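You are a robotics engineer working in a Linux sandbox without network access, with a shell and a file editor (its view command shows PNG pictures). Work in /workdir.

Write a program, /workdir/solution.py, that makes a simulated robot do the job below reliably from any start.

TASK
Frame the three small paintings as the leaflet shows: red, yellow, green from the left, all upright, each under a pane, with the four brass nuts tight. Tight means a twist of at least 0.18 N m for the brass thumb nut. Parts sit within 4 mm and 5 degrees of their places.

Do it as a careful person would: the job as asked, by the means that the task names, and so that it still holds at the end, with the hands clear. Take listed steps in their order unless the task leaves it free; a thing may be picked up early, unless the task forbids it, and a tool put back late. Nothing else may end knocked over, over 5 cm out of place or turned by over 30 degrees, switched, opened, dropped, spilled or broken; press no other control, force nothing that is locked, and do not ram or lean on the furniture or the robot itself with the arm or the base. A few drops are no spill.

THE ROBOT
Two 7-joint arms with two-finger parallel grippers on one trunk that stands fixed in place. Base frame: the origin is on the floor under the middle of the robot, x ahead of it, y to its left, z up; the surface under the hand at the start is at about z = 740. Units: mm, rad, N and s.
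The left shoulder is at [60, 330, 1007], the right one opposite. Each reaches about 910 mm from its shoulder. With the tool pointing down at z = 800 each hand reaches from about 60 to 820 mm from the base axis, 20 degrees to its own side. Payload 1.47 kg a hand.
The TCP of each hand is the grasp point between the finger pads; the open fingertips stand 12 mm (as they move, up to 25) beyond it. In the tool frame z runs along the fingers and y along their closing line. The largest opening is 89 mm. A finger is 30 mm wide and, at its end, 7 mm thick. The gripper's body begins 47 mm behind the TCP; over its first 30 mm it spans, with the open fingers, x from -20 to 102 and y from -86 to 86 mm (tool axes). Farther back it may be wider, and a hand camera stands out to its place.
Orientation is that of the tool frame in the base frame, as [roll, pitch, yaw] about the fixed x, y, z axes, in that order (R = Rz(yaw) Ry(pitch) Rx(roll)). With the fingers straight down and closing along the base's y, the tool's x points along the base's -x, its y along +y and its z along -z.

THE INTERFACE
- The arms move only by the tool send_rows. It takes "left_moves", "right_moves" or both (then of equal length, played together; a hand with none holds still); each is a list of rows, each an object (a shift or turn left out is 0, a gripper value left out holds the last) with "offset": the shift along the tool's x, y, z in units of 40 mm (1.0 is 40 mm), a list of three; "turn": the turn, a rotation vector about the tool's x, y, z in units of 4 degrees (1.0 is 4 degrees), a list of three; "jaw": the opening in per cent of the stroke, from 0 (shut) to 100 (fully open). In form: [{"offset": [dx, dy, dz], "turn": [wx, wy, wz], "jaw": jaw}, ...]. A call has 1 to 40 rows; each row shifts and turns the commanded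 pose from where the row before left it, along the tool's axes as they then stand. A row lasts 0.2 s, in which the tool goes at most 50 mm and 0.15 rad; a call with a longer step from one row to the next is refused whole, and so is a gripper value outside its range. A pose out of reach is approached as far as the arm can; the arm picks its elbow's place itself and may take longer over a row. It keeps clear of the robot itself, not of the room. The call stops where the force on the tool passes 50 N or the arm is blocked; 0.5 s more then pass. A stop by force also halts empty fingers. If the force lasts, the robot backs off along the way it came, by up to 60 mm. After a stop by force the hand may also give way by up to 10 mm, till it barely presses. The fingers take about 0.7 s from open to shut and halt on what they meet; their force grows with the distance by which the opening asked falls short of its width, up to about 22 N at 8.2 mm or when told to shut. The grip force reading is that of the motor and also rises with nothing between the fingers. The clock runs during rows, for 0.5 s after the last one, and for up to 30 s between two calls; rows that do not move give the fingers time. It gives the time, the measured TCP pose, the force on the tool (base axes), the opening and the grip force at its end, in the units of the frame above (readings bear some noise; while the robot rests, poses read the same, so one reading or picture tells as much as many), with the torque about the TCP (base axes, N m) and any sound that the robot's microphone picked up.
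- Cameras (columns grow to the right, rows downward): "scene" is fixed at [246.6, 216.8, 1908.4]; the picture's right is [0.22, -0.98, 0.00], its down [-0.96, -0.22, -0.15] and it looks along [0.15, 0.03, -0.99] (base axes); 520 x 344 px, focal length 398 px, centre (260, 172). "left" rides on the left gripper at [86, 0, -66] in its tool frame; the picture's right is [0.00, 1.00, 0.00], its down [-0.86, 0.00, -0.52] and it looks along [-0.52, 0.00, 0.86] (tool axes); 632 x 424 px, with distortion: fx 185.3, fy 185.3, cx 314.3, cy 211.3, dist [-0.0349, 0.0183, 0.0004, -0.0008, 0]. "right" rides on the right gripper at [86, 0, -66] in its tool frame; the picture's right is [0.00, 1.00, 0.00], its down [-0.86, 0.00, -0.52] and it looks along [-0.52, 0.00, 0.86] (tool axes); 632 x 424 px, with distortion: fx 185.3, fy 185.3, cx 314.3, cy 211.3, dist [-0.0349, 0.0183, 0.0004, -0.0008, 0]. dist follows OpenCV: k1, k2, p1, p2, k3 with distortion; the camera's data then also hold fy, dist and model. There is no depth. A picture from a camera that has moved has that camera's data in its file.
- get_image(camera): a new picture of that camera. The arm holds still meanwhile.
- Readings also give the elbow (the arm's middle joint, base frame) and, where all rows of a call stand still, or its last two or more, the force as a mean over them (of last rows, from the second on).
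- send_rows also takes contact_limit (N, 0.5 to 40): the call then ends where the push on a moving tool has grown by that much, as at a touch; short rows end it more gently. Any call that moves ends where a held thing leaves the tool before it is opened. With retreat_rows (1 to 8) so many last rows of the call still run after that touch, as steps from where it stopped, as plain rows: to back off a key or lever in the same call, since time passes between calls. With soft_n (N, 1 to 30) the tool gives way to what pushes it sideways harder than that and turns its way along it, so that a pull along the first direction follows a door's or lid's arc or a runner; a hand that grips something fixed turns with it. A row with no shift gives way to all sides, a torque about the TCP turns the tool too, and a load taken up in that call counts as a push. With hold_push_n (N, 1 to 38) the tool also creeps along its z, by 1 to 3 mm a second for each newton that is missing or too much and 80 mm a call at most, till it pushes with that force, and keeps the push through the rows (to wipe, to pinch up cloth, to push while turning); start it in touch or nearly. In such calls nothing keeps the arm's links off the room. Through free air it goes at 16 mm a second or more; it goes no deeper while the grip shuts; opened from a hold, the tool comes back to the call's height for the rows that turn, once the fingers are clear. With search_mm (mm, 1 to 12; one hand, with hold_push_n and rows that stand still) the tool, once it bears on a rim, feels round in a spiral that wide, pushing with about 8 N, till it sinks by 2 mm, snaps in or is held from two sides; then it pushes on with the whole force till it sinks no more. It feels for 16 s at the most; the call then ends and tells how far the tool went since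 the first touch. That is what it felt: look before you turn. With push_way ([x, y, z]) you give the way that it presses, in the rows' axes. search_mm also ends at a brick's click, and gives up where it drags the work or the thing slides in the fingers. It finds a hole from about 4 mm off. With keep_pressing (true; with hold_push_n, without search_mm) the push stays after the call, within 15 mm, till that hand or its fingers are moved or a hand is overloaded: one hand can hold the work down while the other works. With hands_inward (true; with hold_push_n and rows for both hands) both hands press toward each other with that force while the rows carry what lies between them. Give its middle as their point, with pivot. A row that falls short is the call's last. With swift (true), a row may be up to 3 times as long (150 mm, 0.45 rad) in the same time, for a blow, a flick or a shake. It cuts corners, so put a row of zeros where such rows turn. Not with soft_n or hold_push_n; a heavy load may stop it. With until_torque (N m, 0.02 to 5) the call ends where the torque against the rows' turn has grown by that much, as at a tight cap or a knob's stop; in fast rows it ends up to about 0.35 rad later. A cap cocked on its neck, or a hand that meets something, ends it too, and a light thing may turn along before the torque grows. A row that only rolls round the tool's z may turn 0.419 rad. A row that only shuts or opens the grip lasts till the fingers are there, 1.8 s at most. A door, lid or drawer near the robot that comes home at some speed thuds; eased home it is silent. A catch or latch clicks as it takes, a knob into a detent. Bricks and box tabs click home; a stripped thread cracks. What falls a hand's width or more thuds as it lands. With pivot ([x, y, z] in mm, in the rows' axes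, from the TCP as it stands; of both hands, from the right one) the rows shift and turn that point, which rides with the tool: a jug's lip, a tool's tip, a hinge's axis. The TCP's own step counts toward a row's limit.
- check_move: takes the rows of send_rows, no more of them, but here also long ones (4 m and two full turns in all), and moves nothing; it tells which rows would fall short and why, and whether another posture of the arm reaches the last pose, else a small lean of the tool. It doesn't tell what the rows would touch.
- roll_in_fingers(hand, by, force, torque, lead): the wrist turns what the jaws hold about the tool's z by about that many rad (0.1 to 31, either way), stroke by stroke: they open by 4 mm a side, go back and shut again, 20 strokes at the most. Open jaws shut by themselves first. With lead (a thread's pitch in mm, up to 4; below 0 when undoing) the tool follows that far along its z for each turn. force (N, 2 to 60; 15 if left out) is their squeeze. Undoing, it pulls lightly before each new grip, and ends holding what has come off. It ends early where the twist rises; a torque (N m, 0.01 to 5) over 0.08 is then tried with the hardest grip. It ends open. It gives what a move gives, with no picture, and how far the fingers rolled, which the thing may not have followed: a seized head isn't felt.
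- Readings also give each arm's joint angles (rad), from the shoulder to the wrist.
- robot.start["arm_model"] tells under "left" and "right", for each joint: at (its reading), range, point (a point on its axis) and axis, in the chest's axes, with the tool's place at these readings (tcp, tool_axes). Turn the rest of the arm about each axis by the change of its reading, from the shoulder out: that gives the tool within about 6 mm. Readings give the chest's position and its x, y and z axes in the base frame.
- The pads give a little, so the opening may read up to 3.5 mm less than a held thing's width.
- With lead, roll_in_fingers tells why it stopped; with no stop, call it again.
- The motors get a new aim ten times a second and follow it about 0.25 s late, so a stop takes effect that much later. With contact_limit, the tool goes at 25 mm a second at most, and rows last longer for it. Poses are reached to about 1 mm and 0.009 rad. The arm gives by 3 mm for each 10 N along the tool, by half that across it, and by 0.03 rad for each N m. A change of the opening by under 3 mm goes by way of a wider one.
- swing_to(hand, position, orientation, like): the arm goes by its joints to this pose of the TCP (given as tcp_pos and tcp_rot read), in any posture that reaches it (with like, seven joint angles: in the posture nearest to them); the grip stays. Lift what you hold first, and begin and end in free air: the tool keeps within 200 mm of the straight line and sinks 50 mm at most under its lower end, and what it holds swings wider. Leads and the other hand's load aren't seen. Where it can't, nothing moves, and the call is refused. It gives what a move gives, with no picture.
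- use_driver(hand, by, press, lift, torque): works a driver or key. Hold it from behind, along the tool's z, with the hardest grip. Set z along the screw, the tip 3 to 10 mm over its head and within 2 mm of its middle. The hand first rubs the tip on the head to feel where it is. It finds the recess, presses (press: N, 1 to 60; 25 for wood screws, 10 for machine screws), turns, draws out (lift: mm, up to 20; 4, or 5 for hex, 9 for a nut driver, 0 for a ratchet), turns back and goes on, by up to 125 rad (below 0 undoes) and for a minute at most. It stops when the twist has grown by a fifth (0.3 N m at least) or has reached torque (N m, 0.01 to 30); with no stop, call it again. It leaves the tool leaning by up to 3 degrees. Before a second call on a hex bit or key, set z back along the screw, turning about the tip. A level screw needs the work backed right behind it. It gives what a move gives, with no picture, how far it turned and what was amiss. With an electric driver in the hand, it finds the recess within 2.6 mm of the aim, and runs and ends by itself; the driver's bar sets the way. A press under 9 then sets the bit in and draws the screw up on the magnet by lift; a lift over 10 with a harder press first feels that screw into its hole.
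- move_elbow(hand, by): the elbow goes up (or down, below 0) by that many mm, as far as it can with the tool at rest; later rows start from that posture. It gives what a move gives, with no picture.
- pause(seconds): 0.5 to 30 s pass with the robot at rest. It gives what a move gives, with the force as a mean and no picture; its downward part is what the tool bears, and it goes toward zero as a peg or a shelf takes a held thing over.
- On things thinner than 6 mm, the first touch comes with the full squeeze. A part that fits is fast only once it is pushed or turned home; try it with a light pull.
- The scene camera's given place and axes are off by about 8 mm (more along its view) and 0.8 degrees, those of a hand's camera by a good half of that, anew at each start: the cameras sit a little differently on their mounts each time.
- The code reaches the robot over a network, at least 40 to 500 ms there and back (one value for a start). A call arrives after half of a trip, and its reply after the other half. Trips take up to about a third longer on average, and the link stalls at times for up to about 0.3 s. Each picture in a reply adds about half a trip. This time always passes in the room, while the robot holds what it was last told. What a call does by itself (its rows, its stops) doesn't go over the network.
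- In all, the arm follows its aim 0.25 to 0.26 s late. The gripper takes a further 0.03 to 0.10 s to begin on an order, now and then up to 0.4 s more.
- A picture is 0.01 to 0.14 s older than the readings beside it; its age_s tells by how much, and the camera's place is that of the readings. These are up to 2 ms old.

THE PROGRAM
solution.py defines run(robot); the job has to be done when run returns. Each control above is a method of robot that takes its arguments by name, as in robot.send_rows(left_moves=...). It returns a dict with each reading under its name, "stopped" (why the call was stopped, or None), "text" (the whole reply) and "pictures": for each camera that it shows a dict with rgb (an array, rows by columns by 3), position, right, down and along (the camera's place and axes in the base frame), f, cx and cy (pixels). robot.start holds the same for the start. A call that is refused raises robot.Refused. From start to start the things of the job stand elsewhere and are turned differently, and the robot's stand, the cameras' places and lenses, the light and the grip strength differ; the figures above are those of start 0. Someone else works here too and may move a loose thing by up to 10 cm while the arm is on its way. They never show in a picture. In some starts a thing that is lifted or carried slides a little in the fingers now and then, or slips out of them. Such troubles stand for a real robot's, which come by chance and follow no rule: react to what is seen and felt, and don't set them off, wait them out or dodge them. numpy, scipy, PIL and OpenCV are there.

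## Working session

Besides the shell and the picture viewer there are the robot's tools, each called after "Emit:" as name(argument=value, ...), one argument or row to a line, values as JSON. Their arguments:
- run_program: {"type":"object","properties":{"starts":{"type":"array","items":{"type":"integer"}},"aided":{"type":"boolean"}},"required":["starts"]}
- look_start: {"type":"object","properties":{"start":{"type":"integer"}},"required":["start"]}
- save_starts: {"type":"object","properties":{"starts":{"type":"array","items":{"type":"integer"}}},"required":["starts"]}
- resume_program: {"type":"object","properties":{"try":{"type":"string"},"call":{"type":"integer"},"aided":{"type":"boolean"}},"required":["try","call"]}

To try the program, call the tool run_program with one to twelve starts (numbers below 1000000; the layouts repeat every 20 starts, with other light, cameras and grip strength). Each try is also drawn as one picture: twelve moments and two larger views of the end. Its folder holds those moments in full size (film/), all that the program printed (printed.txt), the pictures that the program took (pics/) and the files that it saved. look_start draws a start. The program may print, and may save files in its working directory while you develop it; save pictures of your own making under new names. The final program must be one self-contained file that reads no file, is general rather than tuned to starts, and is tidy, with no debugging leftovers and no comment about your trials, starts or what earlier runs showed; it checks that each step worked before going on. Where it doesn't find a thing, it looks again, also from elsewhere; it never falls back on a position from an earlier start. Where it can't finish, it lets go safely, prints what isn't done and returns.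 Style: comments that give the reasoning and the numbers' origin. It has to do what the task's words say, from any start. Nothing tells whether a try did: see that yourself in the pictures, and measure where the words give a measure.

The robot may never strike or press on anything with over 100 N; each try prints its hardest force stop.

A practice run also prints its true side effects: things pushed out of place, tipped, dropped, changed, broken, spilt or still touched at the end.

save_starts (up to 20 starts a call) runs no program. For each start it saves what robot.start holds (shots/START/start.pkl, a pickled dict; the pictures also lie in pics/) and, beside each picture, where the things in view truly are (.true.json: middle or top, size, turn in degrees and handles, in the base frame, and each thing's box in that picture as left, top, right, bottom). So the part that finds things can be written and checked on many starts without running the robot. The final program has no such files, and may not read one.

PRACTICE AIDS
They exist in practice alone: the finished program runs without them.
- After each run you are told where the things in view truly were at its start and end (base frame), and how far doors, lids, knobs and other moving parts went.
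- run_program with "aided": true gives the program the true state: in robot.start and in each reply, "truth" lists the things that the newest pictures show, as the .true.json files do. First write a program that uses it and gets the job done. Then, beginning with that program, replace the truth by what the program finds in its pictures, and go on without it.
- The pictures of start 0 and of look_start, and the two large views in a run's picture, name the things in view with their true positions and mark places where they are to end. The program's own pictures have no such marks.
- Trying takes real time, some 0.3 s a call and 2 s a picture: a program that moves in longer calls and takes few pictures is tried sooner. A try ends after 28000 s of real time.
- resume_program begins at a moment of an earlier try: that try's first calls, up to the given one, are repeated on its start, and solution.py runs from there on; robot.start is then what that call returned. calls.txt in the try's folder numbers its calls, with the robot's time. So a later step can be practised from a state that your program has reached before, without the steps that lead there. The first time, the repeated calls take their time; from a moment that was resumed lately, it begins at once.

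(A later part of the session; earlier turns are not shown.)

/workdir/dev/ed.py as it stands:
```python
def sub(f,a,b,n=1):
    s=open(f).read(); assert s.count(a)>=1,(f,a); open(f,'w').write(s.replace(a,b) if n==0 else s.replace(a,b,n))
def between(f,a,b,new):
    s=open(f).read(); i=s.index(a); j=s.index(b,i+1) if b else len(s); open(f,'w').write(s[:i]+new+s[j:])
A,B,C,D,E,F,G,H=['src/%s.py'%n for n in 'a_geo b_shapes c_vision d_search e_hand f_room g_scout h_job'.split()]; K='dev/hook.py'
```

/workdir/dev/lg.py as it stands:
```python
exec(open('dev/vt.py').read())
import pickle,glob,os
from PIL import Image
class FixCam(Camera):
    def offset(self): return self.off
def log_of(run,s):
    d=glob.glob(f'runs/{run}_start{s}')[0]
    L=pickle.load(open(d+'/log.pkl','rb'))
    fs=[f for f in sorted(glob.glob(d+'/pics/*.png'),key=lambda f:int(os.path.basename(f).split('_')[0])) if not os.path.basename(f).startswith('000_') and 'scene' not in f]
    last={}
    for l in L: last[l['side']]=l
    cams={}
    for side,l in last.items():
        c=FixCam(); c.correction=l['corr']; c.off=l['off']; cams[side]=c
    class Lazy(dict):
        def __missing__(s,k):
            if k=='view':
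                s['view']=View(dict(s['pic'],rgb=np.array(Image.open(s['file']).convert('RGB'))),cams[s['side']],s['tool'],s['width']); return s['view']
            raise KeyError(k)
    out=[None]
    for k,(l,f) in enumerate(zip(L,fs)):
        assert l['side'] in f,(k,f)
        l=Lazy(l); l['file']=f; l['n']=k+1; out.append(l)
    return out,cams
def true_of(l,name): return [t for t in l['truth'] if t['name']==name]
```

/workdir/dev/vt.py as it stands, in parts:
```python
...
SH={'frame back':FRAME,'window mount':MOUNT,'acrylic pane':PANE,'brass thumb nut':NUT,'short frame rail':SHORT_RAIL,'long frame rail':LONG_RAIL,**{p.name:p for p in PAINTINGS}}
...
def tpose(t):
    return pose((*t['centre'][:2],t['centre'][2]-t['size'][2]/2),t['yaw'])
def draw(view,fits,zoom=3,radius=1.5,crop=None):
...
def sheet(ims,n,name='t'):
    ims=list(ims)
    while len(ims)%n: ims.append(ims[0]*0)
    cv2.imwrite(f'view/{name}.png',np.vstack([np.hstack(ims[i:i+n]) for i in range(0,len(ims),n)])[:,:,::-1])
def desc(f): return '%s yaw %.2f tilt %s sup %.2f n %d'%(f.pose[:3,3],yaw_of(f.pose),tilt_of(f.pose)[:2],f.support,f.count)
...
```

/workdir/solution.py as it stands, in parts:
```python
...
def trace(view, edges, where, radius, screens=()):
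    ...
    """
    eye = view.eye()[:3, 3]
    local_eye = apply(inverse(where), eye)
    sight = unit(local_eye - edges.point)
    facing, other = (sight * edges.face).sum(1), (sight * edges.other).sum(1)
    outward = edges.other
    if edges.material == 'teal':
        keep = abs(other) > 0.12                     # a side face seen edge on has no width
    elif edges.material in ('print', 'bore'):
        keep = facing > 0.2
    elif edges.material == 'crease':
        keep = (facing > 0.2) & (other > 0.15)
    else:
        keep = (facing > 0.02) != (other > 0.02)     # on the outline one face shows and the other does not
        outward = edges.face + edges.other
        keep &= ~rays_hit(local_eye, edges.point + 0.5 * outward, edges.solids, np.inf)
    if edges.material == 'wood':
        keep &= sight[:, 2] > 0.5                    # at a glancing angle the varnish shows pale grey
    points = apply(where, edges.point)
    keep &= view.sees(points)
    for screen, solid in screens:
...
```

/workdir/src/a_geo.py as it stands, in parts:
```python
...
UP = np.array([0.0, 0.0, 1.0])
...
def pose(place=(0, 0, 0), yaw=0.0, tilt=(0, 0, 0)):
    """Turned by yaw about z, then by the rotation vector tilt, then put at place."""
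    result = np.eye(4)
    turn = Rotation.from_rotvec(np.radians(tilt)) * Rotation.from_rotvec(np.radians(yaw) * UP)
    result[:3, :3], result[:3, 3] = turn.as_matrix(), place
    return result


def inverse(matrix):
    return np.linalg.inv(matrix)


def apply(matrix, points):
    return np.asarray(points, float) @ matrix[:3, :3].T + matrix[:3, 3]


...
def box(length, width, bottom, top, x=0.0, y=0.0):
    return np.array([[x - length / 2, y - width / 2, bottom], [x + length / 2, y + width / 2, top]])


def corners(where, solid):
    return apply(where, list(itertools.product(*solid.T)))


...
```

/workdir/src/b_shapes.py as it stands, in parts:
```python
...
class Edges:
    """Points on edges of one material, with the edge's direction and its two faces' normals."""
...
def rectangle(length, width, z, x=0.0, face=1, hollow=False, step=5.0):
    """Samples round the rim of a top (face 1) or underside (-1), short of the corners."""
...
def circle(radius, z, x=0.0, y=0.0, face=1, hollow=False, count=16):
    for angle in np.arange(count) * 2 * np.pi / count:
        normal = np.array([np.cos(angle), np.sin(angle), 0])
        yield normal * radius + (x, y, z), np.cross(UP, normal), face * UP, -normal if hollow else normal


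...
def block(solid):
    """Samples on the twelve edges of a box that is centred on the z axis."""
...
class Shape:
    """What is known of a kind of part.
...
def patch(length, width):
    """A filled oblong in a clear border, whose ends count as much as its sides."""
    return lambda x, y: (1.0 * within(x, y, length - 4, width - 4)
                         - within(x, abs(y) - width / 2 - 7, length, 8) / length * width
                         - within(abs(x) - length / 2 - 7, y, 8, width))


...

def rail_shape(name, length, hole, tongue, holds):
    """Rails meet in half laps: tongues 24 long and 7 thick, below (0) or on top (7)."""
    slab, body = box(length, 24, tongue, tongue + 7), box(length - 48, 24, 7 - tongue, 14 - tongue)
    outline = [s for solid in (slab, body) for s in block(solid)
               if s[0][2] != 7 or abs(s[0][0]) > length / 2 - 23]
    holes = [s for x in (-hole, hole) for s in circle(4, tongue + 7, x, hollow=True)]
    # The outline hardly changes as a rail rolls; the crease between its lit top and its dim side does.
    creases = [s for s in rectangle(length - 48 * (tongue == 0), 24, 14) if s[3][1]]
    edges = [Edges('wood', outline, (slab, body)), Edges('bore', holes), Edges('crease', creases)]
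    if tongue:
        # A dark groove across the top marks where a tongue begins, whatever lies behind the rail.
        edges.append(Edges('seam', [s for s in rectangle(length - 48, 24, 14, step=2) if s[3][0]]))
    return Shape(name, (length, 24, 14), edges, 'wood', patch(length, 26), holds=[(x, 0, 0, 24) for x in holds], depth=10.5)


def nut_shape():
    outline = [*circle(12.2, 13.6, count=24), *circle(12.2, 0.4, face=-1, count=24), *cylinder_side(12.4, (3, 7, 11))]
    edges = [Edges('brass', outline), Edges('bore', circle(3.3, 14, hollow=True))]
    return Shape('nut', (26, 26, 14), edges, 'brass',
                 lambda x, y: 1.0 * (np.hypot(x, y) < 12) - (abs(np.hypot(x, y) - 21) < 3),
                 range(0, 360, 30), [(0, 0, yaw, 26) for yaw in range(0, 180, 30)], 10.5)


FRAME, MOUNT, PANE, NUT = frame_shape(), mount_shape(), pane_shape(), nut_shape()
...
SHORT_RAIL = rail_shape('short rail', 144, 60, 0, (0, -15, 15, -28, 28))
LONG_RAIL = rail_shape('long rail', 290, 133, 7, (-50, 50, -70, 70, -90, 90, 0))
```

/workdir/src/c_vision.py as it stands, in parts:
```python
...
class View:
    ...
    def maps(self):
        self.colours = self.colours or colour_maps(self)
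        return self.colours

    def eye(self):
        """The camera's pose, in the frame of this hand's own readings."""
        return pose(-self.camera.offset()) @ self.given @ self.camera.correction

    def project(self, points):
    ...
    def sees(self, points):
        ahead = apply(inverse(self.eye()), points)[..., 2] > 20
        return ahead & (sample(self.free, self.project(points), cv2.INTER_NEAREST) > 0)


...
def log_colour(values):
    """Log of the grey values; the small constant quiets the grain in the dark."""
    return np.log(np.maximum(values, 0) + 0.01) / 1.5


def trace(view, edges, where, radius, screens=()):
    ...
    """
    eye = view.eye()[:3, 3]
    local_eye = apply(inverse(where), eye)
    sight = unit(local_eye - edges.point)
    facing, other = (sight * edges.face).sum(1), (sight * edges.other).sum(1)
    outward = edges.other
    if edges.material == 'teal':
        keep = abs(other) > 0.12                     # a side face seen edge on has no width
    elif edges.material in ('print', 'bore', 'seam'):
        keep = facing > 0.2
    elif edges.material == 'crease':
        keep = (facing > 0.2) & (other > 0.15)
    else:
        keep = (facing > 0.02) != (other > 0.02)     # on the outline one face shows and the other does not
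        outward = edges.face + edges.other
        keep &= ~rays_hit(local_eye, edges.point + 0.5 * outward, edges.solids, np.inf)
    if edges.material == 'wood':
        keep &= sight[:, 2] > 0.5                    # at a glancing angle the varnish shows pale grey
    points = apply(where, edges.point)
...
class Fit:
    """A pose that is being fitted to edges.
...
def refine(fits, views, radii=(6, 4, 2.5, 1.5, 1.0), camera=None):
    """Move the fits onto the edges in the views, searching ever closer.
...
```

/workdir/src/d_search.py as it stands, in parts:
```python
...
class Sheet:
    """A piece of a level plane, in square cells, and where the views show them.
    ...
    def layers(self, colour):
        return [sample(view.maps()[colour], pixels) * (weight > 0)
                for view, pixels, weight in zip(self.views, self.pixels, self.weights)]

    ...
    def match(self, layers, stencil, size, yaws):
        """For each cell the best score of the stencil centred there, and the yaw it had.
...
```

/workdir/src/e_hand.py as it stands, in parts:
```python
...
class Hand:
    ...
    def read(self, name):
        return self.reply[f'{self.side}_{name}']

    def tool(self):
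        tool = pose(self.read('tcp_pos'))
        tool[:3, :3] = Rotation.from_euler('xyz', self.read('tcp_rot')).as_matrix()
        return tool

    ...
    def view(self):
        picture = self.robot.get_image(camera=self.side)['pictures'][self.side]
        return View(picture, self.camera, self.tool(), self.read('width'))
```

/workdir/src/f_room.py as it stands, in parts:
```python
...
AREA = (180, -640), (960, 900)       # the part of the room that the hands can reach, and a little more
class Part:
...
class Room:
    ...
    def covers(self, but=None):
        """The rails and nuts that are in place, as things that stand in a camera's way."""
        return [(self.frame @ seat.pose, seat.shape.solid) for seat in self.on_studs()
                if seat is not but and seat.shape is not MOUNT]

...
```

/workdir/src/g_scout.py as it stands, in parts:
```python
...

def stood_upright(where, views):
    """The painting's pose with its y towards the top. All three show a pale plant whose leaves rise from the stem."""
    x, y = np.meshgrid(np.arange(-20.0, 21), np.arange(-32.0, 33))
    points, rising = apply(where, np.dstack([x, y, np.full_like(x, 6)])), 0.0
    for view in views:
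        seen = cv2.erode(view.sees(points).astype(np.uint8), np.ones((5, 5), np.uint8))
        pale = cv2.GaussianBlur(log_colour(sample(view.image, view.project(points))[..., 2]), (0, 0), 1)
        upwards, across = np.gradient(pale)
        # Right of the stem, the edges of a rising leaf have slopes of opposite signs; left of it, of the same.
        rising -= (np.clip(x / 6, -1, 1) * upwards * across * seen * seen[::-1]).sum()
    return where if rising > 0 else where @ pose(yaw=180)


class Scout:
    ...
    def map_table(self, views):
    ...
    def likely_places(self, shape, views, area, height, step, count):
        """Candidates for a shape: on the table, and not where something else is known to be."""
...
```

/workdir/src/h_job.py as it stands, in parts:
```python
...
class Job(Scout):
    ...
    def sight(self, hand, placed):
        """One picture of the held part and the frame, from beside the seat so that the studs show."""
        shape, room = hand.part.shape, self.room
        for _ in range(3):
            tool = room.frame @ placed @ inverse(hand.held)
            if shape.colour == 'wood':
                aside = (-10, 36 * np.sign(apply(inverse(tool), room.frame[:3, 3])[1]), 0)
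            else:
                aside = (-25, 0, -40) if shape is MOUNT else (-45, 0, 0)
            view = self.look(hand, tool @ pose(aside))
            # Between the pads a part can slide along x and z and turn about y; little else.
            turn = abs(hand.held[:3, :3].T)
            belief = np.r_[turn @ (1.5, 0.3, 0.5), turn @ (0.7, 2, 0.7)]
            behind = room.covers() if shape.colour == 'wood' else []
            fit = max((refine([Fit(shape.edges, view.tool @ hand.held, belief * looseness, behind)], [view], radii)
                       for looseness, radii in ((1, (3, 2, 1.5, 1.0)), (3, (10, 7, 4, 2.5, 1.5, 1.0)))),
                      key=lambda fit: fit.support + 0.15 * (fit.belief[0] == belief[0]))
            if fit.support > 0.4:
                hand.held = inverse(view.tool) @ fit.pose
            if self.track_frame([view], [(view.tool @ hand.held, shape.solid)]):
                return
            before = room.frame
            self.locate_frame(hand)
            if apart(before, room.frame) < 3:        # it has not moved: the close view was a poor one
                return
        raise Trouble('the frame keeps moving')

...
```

```bash
cd /workdir && cat > /tmp/e.py <<'E'
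exec(open('dev/ed.py').read())
between(B,'def rail_shape','def nut_shape','''def rail_shape(name, length, hole, tongue, holds):
    """Rails meet in half laps: tongues 25 long and 7 thick, below (0) or on top (7)."""
    slab, body = box(length, 24, tongue, tongue + 7), box(length - 50, 24, 7 - tongue, 14 - tongue)
    outline = [s for solid in (slab, body) for s in block(solid)
               if s[0][2] != 7 or abs(s[0][0]) > length / 2 - 24]
    holes = [s for x in (-hole, hole) for s in circle(4, tongue + 7, x, hollow=True)]
    # The outline hardly changes as a rail rolls; the crease between its lit top and its dim side does.
    creases = [s for s in rectangle(length - 50 * (tongue == 0), 24, 14) if s[3][1]]
    edges = [Edges('wood', outline, (slab, body)), Edges('bore', holes), Edges('crease', creases)]
    if tongue:
        # A dark groove across the top marks where a tongue begins, whatever lies behind the rail.
        edges.append(Edges('seam', [s for s in rectangle(length - 50, 24, 14, step=2) if s[3][0]]))
    return Shape(name, (length, 24, 14), edges, 'wood', patch(length, 26),
                 holds=[(x, 0, 0, 24) for x in holds], depth=10.5)


''')
sub(G,'def stood_upright','''def measure_held(shape, view, held, screens):
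    """The pose of a part that was at `held` in the tool's axes, but may have slid since."""
    # Between the pads it can slide along x and z and turn about y; little else.
    turn = abs(held[:3, :3].T)
    belief = np.r_[turn @ (1.5, 0.3, 0.5), turn @ (0.7, 2, 0.7)]
    # The long edges agree wherever it has slid to, so the fit is begun at several places. Each try has
    # a handicap, for a wider search finds some more edges by chance.
    tries = [(0.05 * (x != 0), x, 1, (2.5, 2, 1.5, 1.0)) for x in (0, -3, 3, -6, 6, -9, 9)]
    tries.append((0.15, 0, 3, (10, 7, 4, 2.5, 1.5, 1.0)))
    fits = [(handicap, refine([Fit(shape.edges, view.tool @ pose((x, 0, 0)) @ held, belief * looseness, screens)],
                              [view], radii)) for handicap, x, looseness, radii in tries]
    return max(fits, key=lambda item: item[1].support - item[0])[1]


def stood_upright''')
between(H,"            # Between the pads a part can slide","            if fit.support > 0.4:","""            fit = measure_held(shape, view, hand.held, room.covers() if shape.colour == 'wood' else [])
""")
E
python /tmp/e.py
cat > dev/w1.py <<'E'
exec(open('dev/lg.py').read())
import sys,collections
R=collections.defaultdict(list); TN={v.name:k for k,v in SH.items()}
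for s in sys.argv[2:]:
    L,cams=log_of(sys.argv[1],s)
    for l in L[1:]:
        if not l['held'] or l['stack'][-1]!='sight': continue
        v=l['view']; name,held=l['held']; sh=SH[TN[name]]
        cov=[(l['frame']@p,{'short rail':SHORT_RAIL,'long rail':LONG_RAIL}[n].solid) for n,p in l['filled'] if 'rail' in n] if 'rail' in name else []
        t=min(true_of(l,TN[name]),key=lambda t:np.linalg.norm(t['centre']-(v.tool@held)[:3,3]))
        es=[]
        for off in (0,4,-5):
            fit=measure_held(sh,v,pose((off,0,0))@held,cov)
            es.append(v.tool[:3,:3].T@(apply(fit.pose,sh.size[2]/2*UP)-t['centre']))
        e0=v.tool[:3,:3].T@(apply(v.tool@held,sh.size[2]/2*UP)-t['centre'])
        R[name.split()[-1] if 'paint' in name else name].append(np.r_[e0,es[0],es[1][0],es[2][0]])
        if abs(np.array(es)[:,0]).max()>1.6 or abs(e0).max()>2: print(s,l['n'],name,e0.round(1),np.array(es).round(1).tolist(),'%.2f'%fit.support)
for k,r in R.items(): print(k,len(r),'mean',np.mean(r,0).round(2),'sd',np.std(r,0).round(2))
E
time python dev/w1.py 017 0 1 2 3 4 7 10 11 13 15 16 18
```

```text
1 93 long rail [-0.2  0.2 -4.1] [[-0.5, 0.2, -4.0], [-0.5, 0.2, -4.0], [-0.5, 0.2, -4.0]] 0.84
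1 94 long rail [-0.9 -0.3 -3.5] [[-1.1, -0.2, -3.4], [-1.0, -0.2, -3.3], [-1.0, -0.2, -3.3]] 0.82
1 97 long rail [-0.6  0.  -6.5] [[-1.1, 0.0, -6.3], [-1.1, 0.0, -6.3], [-1.3, 0.0, -6.4]] 0.80
1 98 long rail [-1.  -0.8 -3.6] [[-0.5, -0.5, -3.3], [-0.3, -0.6, -3.1], [-0.4, -0.5, -3.2]] 0.91
13 90 nut [-0.4 -0.1  0.8] [[-0.9, -0.1, 1.0], [-0.3, -0.1, 0.5], [-1.7, -0.1, 1.7]] 0.77
15 80 long rail [2.9 0.1 0.9] [[-0.1, 0.2, 0.9], [-0.1, 0.2, 1.0], [-0.1, 0.2, 0.9]] 0.82
15 81 long rail [3.4 0.2 0.8] [[0.1, 0.2, 0.9], [0.1, 0.2, 0.9], [0.1, 0.2, 0.8]] 0.82
15 95 long rail [-0.   0.1  0.2] [[-2.2, 0.3, 0.5], [-4.1, 0.3, 0.5], [-4.1, 0.3, 0.5]] 0.85
painting 37 mean [-0.05 -0.06  0.09  0.14  0.06 -0.19  0.21  0.07] sd [0.58 0.36 0.4  0.43 0.46 0.31 0.45 0.45]
pane 35 mean [-0.46 -0.1   0.53 -0.39 -0.08  0.27 -0.37 -0.42] sd [0.53 0.32 0.57 0.39 0.32 0.44 0.39 0.38]
window mount 11 mean [-0.02 -0.03  0.01 -0.16  0.11 -0.11 -0.15 -0.17] sd [0.54 0.29 0.72 0.48 0.37 0.44 0.48 0.48]
short rail 24 mean [-0.23 -0.02  0.2  -0.48  0.11  0.62 -0.44 -0.48] sd [0.42 0.36 0.63 0.33 0.43 0.4  0.33 0.33]
long rail 24 mean [ 0.05  0.01 -0.69 -0.34  0.09 -0.57 -0.39 -0.43] sd [1.09 0.37 1.79 0.59 0.59 1.76 0.88 0.88]
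nut 8 mean [-0.03  0.06 -0.21 -0.25  0.07  0.03  0.06 -0.85] sd [0.4  0.28 0.55 0.45 0.25 0.53 0.62 0.56]
real	3m13.772s
user	3m10.467s
sys	0m0.438s
```

```bash
cd /workdir && cat > /tmp/a.py <<'E'
exec(open('dev/lg.py').read())
L,cams=log_of('017',15)
ims=[]
l=L[95]; v=l['view']; held=l['held'][1]
cov=[(l['frame']@p,{'short rail':SHORT_RAIL,'long rail':LONG_RAIL}[n].solid) for n,p in l['filled'] if 'rail' in n]
f=Fit(LONG_RAIL.edges,v.tool@held,[0.01]*6,cov); refine([f],[v],(1,)); g=measure_held(LONG_RAIL,v,held,cov); print(desc(f),desc(g))
for f in (f,g):
    im=draw(v,[f],zoom=4,radius=2.5); ims.append(im[350:1150,900:1650])
sheet(ims,2)
E
python /tmp/a.py
```

```text
[596.92 250.03 809.76] yaw -91.39 tilt [-0.13 -0.2 ] sup 0.60 n 42 [596.8  252.19 809.52] yaw -91.69 tilt [-0.58 -0.12] sup 0.83 n 58
```

View /workdir/view/t.png

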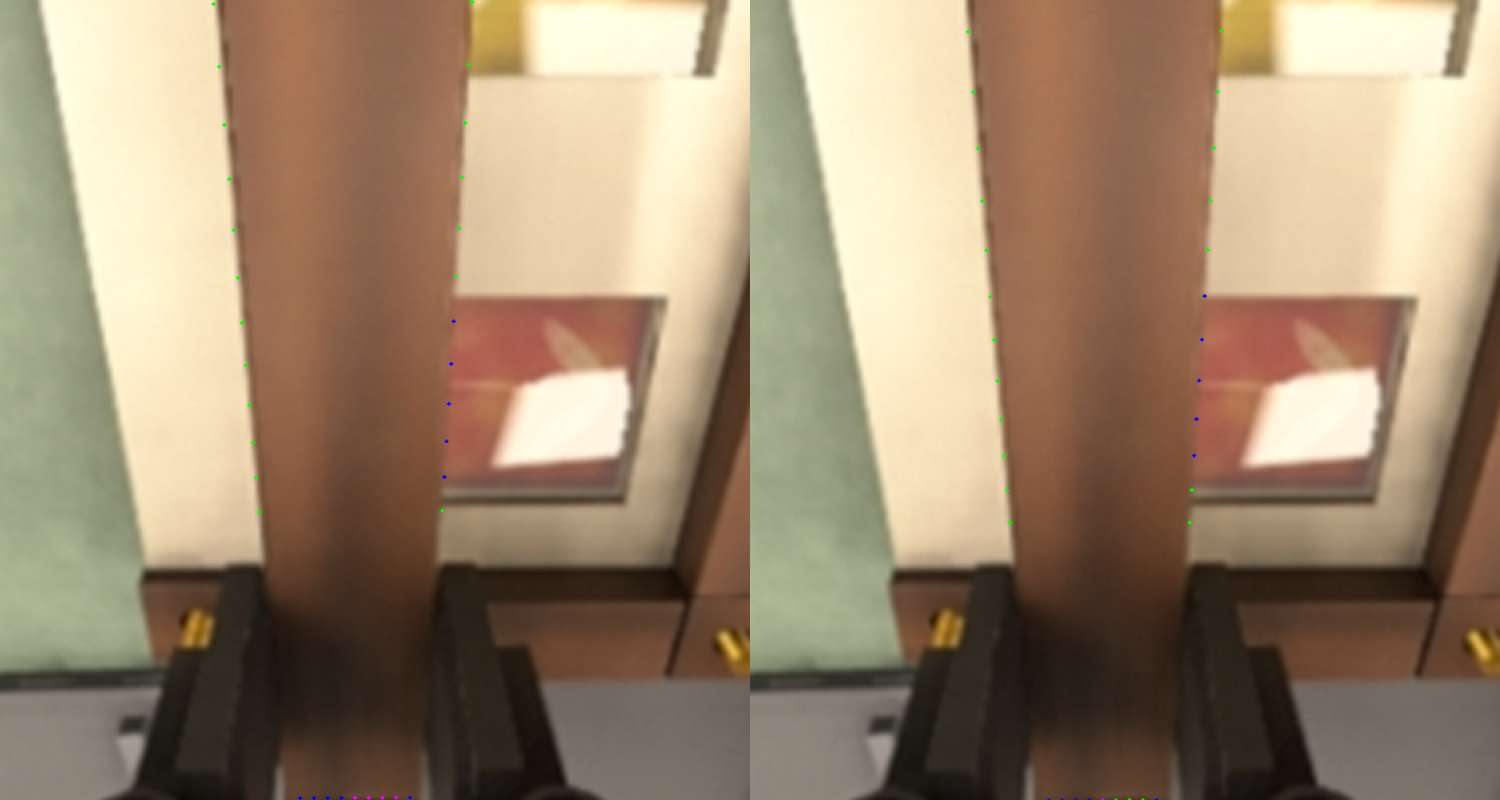

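```bash
cd /workdir && cat > /tmp/e.py <<'E'
exec(open('dev/ed.py').read())
sub(C,"""    elif edges.material in ('print', 'bore', 'seam'):
        keep = facing > 0.2
""","""    elif edges.material in ('print', 'bore'):
        keep = facing > 0.2
    elif edges.material == 'seam':
        keep = facing > 0.7                          # a groove shows only from above
""")
E
python /tmp/e.py; cat dev/v4.py; cat > /tmp/a.py <<'E'
exec(open('dev/lg.py').read())
for s in (0,1,2,3,4,7,10,11,13,15,16,18):
    L,cams=log_of('017',s); seen={}
    for l in L[1:]:
        for t in true_of(l,'acrylic pane'):
            if t['centre'][2]<752 and (not l['held'] or l['held'][0]!='pane'):
                v=l['view']
                if v.sees(np.array([t['centre']]))[0]: seen.setdefault(tuple(t['centre'])+(t['tilt'],),[]).append((l['n'],int(np.linalg.norm(v.eye()[:3,3]-t['centre']))))
    for k,x in seen.items(): print(s,k,x[:14])
E
python /tmp/a.py
```

```text
exec(open('dev/lg.py').read())
import re
class R: start={'chest position':[0,0,1007]}
run=sys.argv[1]; tr,fa=[],[]
for s in map(int,sys.argv[2:]):
    L,cams=log_of(run,s); V=[L[n]['view'] for n in (1,2,3,4)]
    j=Job(R); j.map_table(V); out=[]
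    for l in L[1:]:
        if l['stack'] and l['stack'][-1]=='search' and 3<=len(l['filled'])<6:
            if len(out)>5: break
            r=j.room; r.frame=l['frame']; r.leaflet=l['leaflet']; N={sh.name:sh for sh in SH.values()}
            r.loose=[Part(N[n],p) for n,p in l['loose']]; r.filled=[st for step in STEPS for st in step if any(np.allclose(st.pose,p) for n,p in l['filled'])]
            c=l['tool'][:3,3]; T=true_of(l,'acrylic pane')
            o='#%d(%d,%d)'%(l['n'],c[0],c[1])
            for sc,w in j.likely_places(PANE,[l['view']],(c-300,c+300),757,2.,3):
                ok=T and min(np.hypot(*(w[:2,3]-t['centre'][:2])) for t in T)<12
                o+=' %s%.2f'%('T' if ok else 'f',sc); (tr if ok else fa).append(sc)
            out.append(o)
    print(s,' | '.join(out))
print(np.percentile(tr,[0,10,50]),np.percentile(fa,[50,90,100]))
1 (480.0, 16.0, 742.0, 0) [(64, 171), (65, 175), (66, 151)]
3 (492.0, 240.0, 742.0, 0) [(52, 169), (53, 176), (54, 146)]
10 (538.0, -25.0, 742.0, 0) [(55, 174), (56, 170), (57, 147)]
11 (481.0, 27.0, 742.0, 0) [(66, 167), (67, 168), (68, 241), (69, 241), (71, 265), (72, 193), (79, 234), (84, 256), (85, 182), (86, 174), (87, 167), (88, 168), (89, 240), (100, 232)]
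18 (432.0, 16.0, 742.0, 0) [(48, 160), (49, 165), (50, 232), (51, 244), (52, 261), (53, 363), (55, 247), (57, 344), (58, 169), (59, 187), (65, 294), (66, 283), (67, 393), (72, 473)]
```

```bash
cd /workdir && cat > /tmp/a.py <<'E'
exec(open('dev/lg.py').read())
ims=[]
for s,n in ((1,64),(10,55),(11,66),(11,68),(11,72),(18,48),(18,50),(18,58)):
    L,cams=log_of('017',s); l=L[n]; v=l['view']
    t=[t for t in true_of(l,'acrylic pane') if t['centre'][2]<752][0]
    c=v.project(np.array([t['centre']]))[0].astype(int); x=np.clip(c[0]-60,0,512); y=np.clip(c[1]-60,0,304)
    logs=log_colour(cv2.GaussianBlur(v.image,(0,0),0.6)); K=np.ones((11,11),np.uint8)
    a=cv2.morphologyEx(logs[...,1]-logs[...,0],cv2.MORPH_TOPHAT,K); b=cv2.morphologyEx(logs[...,2]-logs[...,0],cv2.MORPH_TOPHAT,K)
    col=[v.lens['rgb']]+[np.dstack([np.clip(m*255,0,255).astype(np.uint8)]*3) for m in (v.maps()['teal'],a/0.08,b/0.16)]
    ims.append(np.vstack([cv2.resize(m[y:y+120,x:x+120],None,fx=1.8,fy=1.8) for m in col]))
sheet(ims,8)
E
python /tmp/a.py
```

```text
(no output)
```

View /workdir/view/t.png

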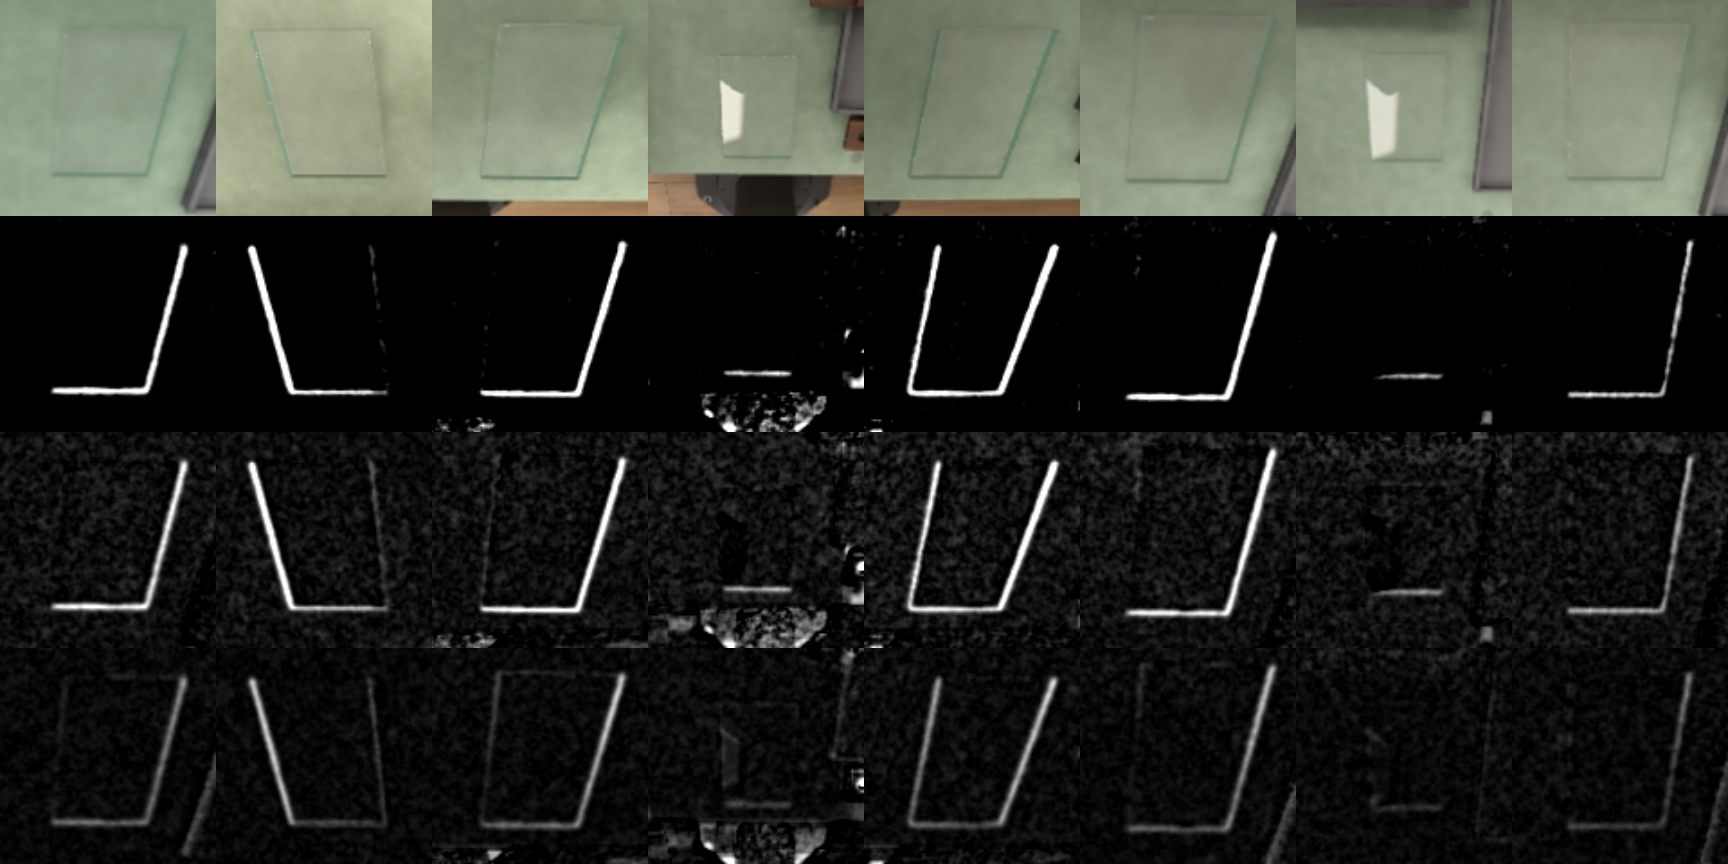

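```bash
cd /workdir && grep -h -B4 "slipped" runs/01[4-7]_start*/trace.txt | grep -E "jaw -> 0|slipped|left the tool|sight" | cut -c1-60,150-260 | head -40; cat > /tmp/a.py <<'E'
exec(open('dev/lg.py').read())
rows=[]
for s in (1,2,11,16,18):
    L,cams=log_of('017',s)
    for l in L[1:]:
        if l['stack'][-1:]!=['search']: continue
        v=l['view']
        for t in true_of(l,'acrylic pane'):
            c=np.array(t['centre'])
            if 760<c[2]<764 or not v.sees(corners(tpose(t),PANE.solid)).all(): continue
            sc=[]
            for h in (756,749,742):
                e=v.eye()[:3,3]; p=e+(c-e)*(h-e[2])/(c[2]-e[2])
                sh=Sheet([v],p-100,p+100,h,2.); m,_=sh.match(sh.layers('teal'),PANE.stencil,70,t['yaw']+np.array([-2,2])); sc.append(m[45:56,45:56].max())
            d=apply(inverse(tpose(t)),e)
            rows.append((c[2],s,l['n'],abs(d[0]),abs(d[1]),*sc))
for r in sorted(rows): print('z%d s%d #%d off %3d %3d  %.2f %.2f %.2f'%r)
E
python /tmp/a.py
```

```text
 110.9     jaw -> 0: w 52.1 f 28 tips 756.4 F [0.1, 0.9, -0.
 115.5       !! left stopped in row 5 (left hand): the held 1.651, -0.164, 0.929, 0.752] (538.3 -28.5 834.9 y-179.8 t0.3)
 115.5       TROUBLE the red painting slipped out of the lef
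 115.5     TROUBLE the red painting slipped out of the left 
 115.5   TROUBLE the red painting slipped out of the left ha
 577.0       !! left stopped in row 4 (left hand): the held 1.986, -0.164, 0.806, 0.595] (525.8 83.2 835.1 y179.7 t0.4)
 577.0       TROUBLE the window mount slipped out of the lef
 577.0     TROUBLE the window mount slipped out of the left 
 577.0   TROUBLE the window mount slipped out of the left ha
 699.6     sight -> (525.9 124.4 812.8 y89.8 t0.3) TRUE-ERR 
 704.2     !! left stopped in row 2 (left hand): the held th81, -0.168, 0.836, 0.55] (570.0 80.0 818.4 y179.2 t0.4)
 704.2     TROUBLE the window mount slipped out of the left 
 704.2   TROUBLE the window mount slipped out of the left ha
 792.5       !! left stopped in row 3 (left hand): the held 1.984, -0.131, 0.815, 0.572] (523.5 84.1 833.2 y179.6 t0.6)
 792.5       TROUBLE the window mount slipped out of the lef
 792.5     TROUBLE the window mount slipped out of the left 
 792.5   TROUBLE the window mount slipped out of the left ha
 993.8   !! left stopped in row 6 (left hand): the held thin, -0.014, 0.75, 0.689] (542.4 237.9 836.3 y-151.8 t0.4)
 993.8   TROUBLE the window mount slipped out of the left ha
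 387.6     jaw -> 0: w 52.5 f 22 tips 753.9 F [0.3, 0.2, -1.
 392.1       !! right stopped in row 7 (right hand): the hel, 1.56, 0.002, 0.962, 0.433] (618.2 -73.6 835.2 y179.6 t0.4)
 392.1       TROUBLE the pane slipped out of the right hand
 655.4     jaw -> 0: w 35.8 f 22 tips 753.1 F [0.2, -0.7, 0.
 656.6     TROUBLE the window mount slipped out of the left 
1207.7     jaw -> 0: w 24.0 f 28 tips 755.3 F [1.0, -0.3, 0.
1213.2       !! left stopped in row 9 (left hand): the held  1.944, -0.089, 0.834, -0.805] (588.7 253.4 838.0 y122.3 t0.5)
1213.2       TROUBLE the long rail slipped out of the left h
 369.8     sight -> (430.4 99.8 811.3 y-21.9 t0.7) TRUE-ERR 
 372.7     !! left stopped in row 4 (left hand): the held th93, 0.073, 0.572, 1.609] (447.1 138.5 797.1 y-111.1 t0.5)
 372.7     TROUBLE the pane slipped out of the left hand
z742 s11 #68 off   1  85  0.10 0.14 0.12
z742 s11 #79 off  70   0  0.11 0.10 0.11
z742 s11 #84 off 123   6  0.41 0.53 0.54
z742 s11 #89 off   1  87  0.09 0.12 0.11
z742 s11 #100 off  70   0  0.12 0.10 0.12
z742 s11 #105 off 123   3  0.41 0.54 0.53
z742 s11 #110 off   2  84  0.11 0.13 0.13
z742 s11 #119 off  69   2  0.10 0.10 0.11
z742 s11 #124 off 124   5  0.40 0.52 0.53
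z742 s11 #129 off   1  85  0.12 0.13 0.14
z742 s11 #140 off  70   0  0.11 0.10 0.11
z742 s11 #145 off 124   4  0.40 0.52 0.53
z742 s11 #150 off   0  85  0.11 0.11 0.13
z742 s11 #161 off  71   1  0.10 0.09 0.11
z742 s11 #166 off 123   6  0.42 0.54 0.54
z742 s18 #50 off   4  78  0.08 0.09 0.08
z742 s18 #51 off  58  58  0.02 0.02 0.02
z742 s18 #52 off 128  44  0.34 0.46 0.50
z742 s18 #53 off  55 276  0.23 0.31 0.34
z742 s18 #57 off 245  55  0.53 0.61 0.63
z742 s18 #80 off 436 277  0.78 0.88 0.91
z742 s18 #93 off  57 278  0.23 0.32 0.36
z742 s18 #96 off 438 279  0.78 0.88 0.91
z742 s18 #97 off 247  56  0.53 0.61 0.62
z742 s18 #102 off   0  75  0.06 0.07 0.06
z742 s18 #103 off  56  54  0.02 0.02 0.02
z742 s18 #104 off 133  46  0.37 0.49 0.54
z742 s18 #109 off   2  80  0.06 0.06 0.06
z742 s18 #110 off  57  58  0.01 0.01 0.02
z742 s18 #111 off 131  41  0.39 0.52 0.57
z742 s18 #116 off   7  78  0.06 0.07 0.06
z742 s18 #117 off  57  59  0.02 0.02 0.02
z742 s18 #118 off 131  47  0.36 0.50 0.54
z756 s1 #37 off  47  13  0.36 0.36 0.32
z756 s1 #37 off 134  13  0.72 0.72 0.60
z756 s1 #37 off 221  13  0.74 0.74 0.63
z756 s1 #47 off   0  24  0.11 0.11 0.11
z756 s1 #47 off  87  24  0.60 0.58 0.47
z756 s1 #54 off  84  84  0.19 0.20 0.18
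z756 s2 #25 off   5  18  0.29 0.26 0.29
z756 s2 #25 off  92  18  0.75 0.69 0.62
z756 s2 #25 off 179  18  0.82 0.77 0.70
z756 s2 #32 off  89  84  0.19 0.20 0.18
z756 s2 #32 off 176  84  0.71 0.69 0.57
z756 s2 #43 off  90  89  0.72 0.68 0.59
z756 s11 #60 off  82  68  0.62 0.63 0.55
z756 s11 #60 off  91  69  0.38 0.39 0.33
z756 s16 #25 off   3  15  0.31 0.30 0.30
z756 s16 #25 off  90  15  0.54 0.51 0.47
z756 s16 #25 off 177  15  0.77 0.72 0.71
z756 s16 #32 off  84  89  0.63 0.64 0.53
z756 s16 #32 off 171  89  0.80 0.79 0.72
z756 s16 #39 off  91  89  0.23 0.22 0.21
z756 s18 #26 off   0  15  0.26 0.26 0.25
z756 s18 #26 off  86  15  0.66 0.65 0.58
z756 s18 #26 off 173  15  0.81 0.77 0.71
z756 s18 #35 off  86  90  0.14 0.16 0.13
z756 s18 #35 off 173  90  0.69 0.68 0.57
z756 s18 #42 off  84  86  0.64 0.63 0.56
```

```bash
cd /workdir && cat dev/v3.py dev/data.py; ls runs | sed 's/_start.*//' | uniq -c | tr '\n' ' '; cat > /tmp/a.py <<'E'
exec(open('dev/lg.py').read())
class R: start={'chest position':[0,0,1007]}
for s in (0,1,2,3,4,7,10,11,13,15,16,18):
    L,cams=log_of('017',s); V=[L[n]['view'] for n in (1,2,3,4)]
    j=Job(R); j.map_table(V); l=L[14]; r=j.room; r.frame=l['frame']; r.leaflet=l['leaflet']; N={sh.name:sh for sh in SH.values()}
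    r.loose=[Part(N[n],p) for n,p in l['loose']]
    T={tuple(t['centre']) for n in (1,2,3,4) for t in true_of(L[n],'acrylic pane')}; o=''
    for sc,w in j.likely_places(PANE,V,AREA,752,2.,5):
        d=min(np.hypot(*(w[:2,3]-t[:2])) for t in T)
        o+=' %s%.2f'%('T' if d<15 else 'f(%d,%d)'%tuple(w[:2,3]),sc)
    print(s,o,[tuple(int(x) for x in t) for t in T])
E
python /tmp/a.py
```

```text
exec(open('dev/lg.py').read())
# survey candidates from logged survey views
class R: start={'chest position':[0,0,1007]}
for s in map(int,sys.argv[2:]):
    L,cams=log_of(sys.argv[1],s); V=[L[n]['view'] for n in (1,2,3,4)]
    T={ (t['name'],tuple(t['centre'])):t for n in (1,2,3,4) for t in L[n]['truth']}.values()
    j=Job(R); j.map_table(V); j.room.frame=L[14]['frame']; j.room.leaflet=L[14]['leaflet']; out=[]
    for shape, count in [(p, 1) for p in PAINTINGS] + [(MOUNT, 1), (LONG_RAIL, 2), (SHORT_RAIL, 2), (NUT, 4)]:
        c=list(j.likely_places(shape,V,AREA,TABLE+17,2. if shape is NUT else 3.,count+1))
        for sc,w in c[:count]: j.room.loose.append(Part(shape,w))
        out.append(shape.name[:5]+' '+' '.join('%.2f/%d'%(sc,min(np.hypot(*(w[:2,3]-t['centre'][:2])) for t in T if SH.get(t['name']) is shape)) for sc,w in c))
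    print(s,' | '.join(out))
import pickle,glob,cv2,numpy as np
def load(s,run='008'):
    d=pickle.load(open(f'runs/{run}_start{s}/log.pkl','rb'))
    fs=[f for f in sorted(glob.glob(f'runs/{run}_start{s}/pics/*.png')) if '/000_' not in f]
    assert len(fs)==len(d['log']),(len(fs),len(d['log']))
    for f,l in zip(fs,d['log']): l['pic']['rgb']=cv2.imread(f)[:,:,::-1].copy()
    return d['log'],d['truth']
STARTS=[1,3,4,7,10,13,15,16]
      1 002       1 003       1 004       1 005       1 006       1 007       8 008       3 009       2 010       1 011       3 012       1 013       4 014       1 015       4 016      12 017 0  T0.82 T0.75 T0.70 f(582,680)0.43 f(346,480)0.33 [(596, -34, 756), (595, -208, 756), (595, -121, 756)]
1  T0.91 T0.55 T0.54 f(492,-284)0.46 f(628,-270)0.37 [(690, -175, 756), (690, -262, 756), (690, -88, 756)]
2  T0.79 T0.71 T0.60 f(630,444)0.32 f(680,442)0.31 [(590, -175, 756), (590, -262, 756), (590, -88, 756)]
3  T0.91 T0.54 T0.53 f(558,650)0.43 f(624,636)0.35 [(740, -262, 756), (740, -175, 756), (740, -88, 756)]
4  T0.73 T0.66 T0.47 f(426,592)0.35 f(498,588)0.32 [(590, -225, 756), (590, -312, 756), (590, -138, 756)]
7  T0.77 T0.61 T0.51 f(360,-184)0.36 f(566,-144)0.36 [(641, -262, 756), (638, -175, 756), (644, -349, 756)]
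10  T0.81 T0.54 T0.49 f(616,-362)0.40 f(558,-366)0.36 [(740, -362, 756), (740, -188, 756), (740, -275, 756)]
11  T0.86 T0.58 T0.49 f(452,-154)0.36 f(756,570)0.33 [(750, -84, 756), (745, -258, 756), (747, -171, 756)]
13  T0.97 T0.91 T0.55 f(506,698)0.37 f(434,716)0.32 [(690, -38, 756), (690, -125, 756), (690, -212, 756)]
15  T0.91 T0.70 T0.68 f(864,132)0.29 f(680,-88)0.29 [(740, -75, 756), (740, -162, 756), (740, 12, 756)]
16  T0.64 T0.61 T0.54 f(364,-202)0.32 f(414,-158)0.27 [(530, -224, 756), (527, -137, 756), (524, -50, 756)]
18  T0.91 T0.52 T0.46 f(568,-52)0.36 f(536,-2)0.32 [(640, -262, 756), (640, -175, 756), (640, -88, 756)]
```

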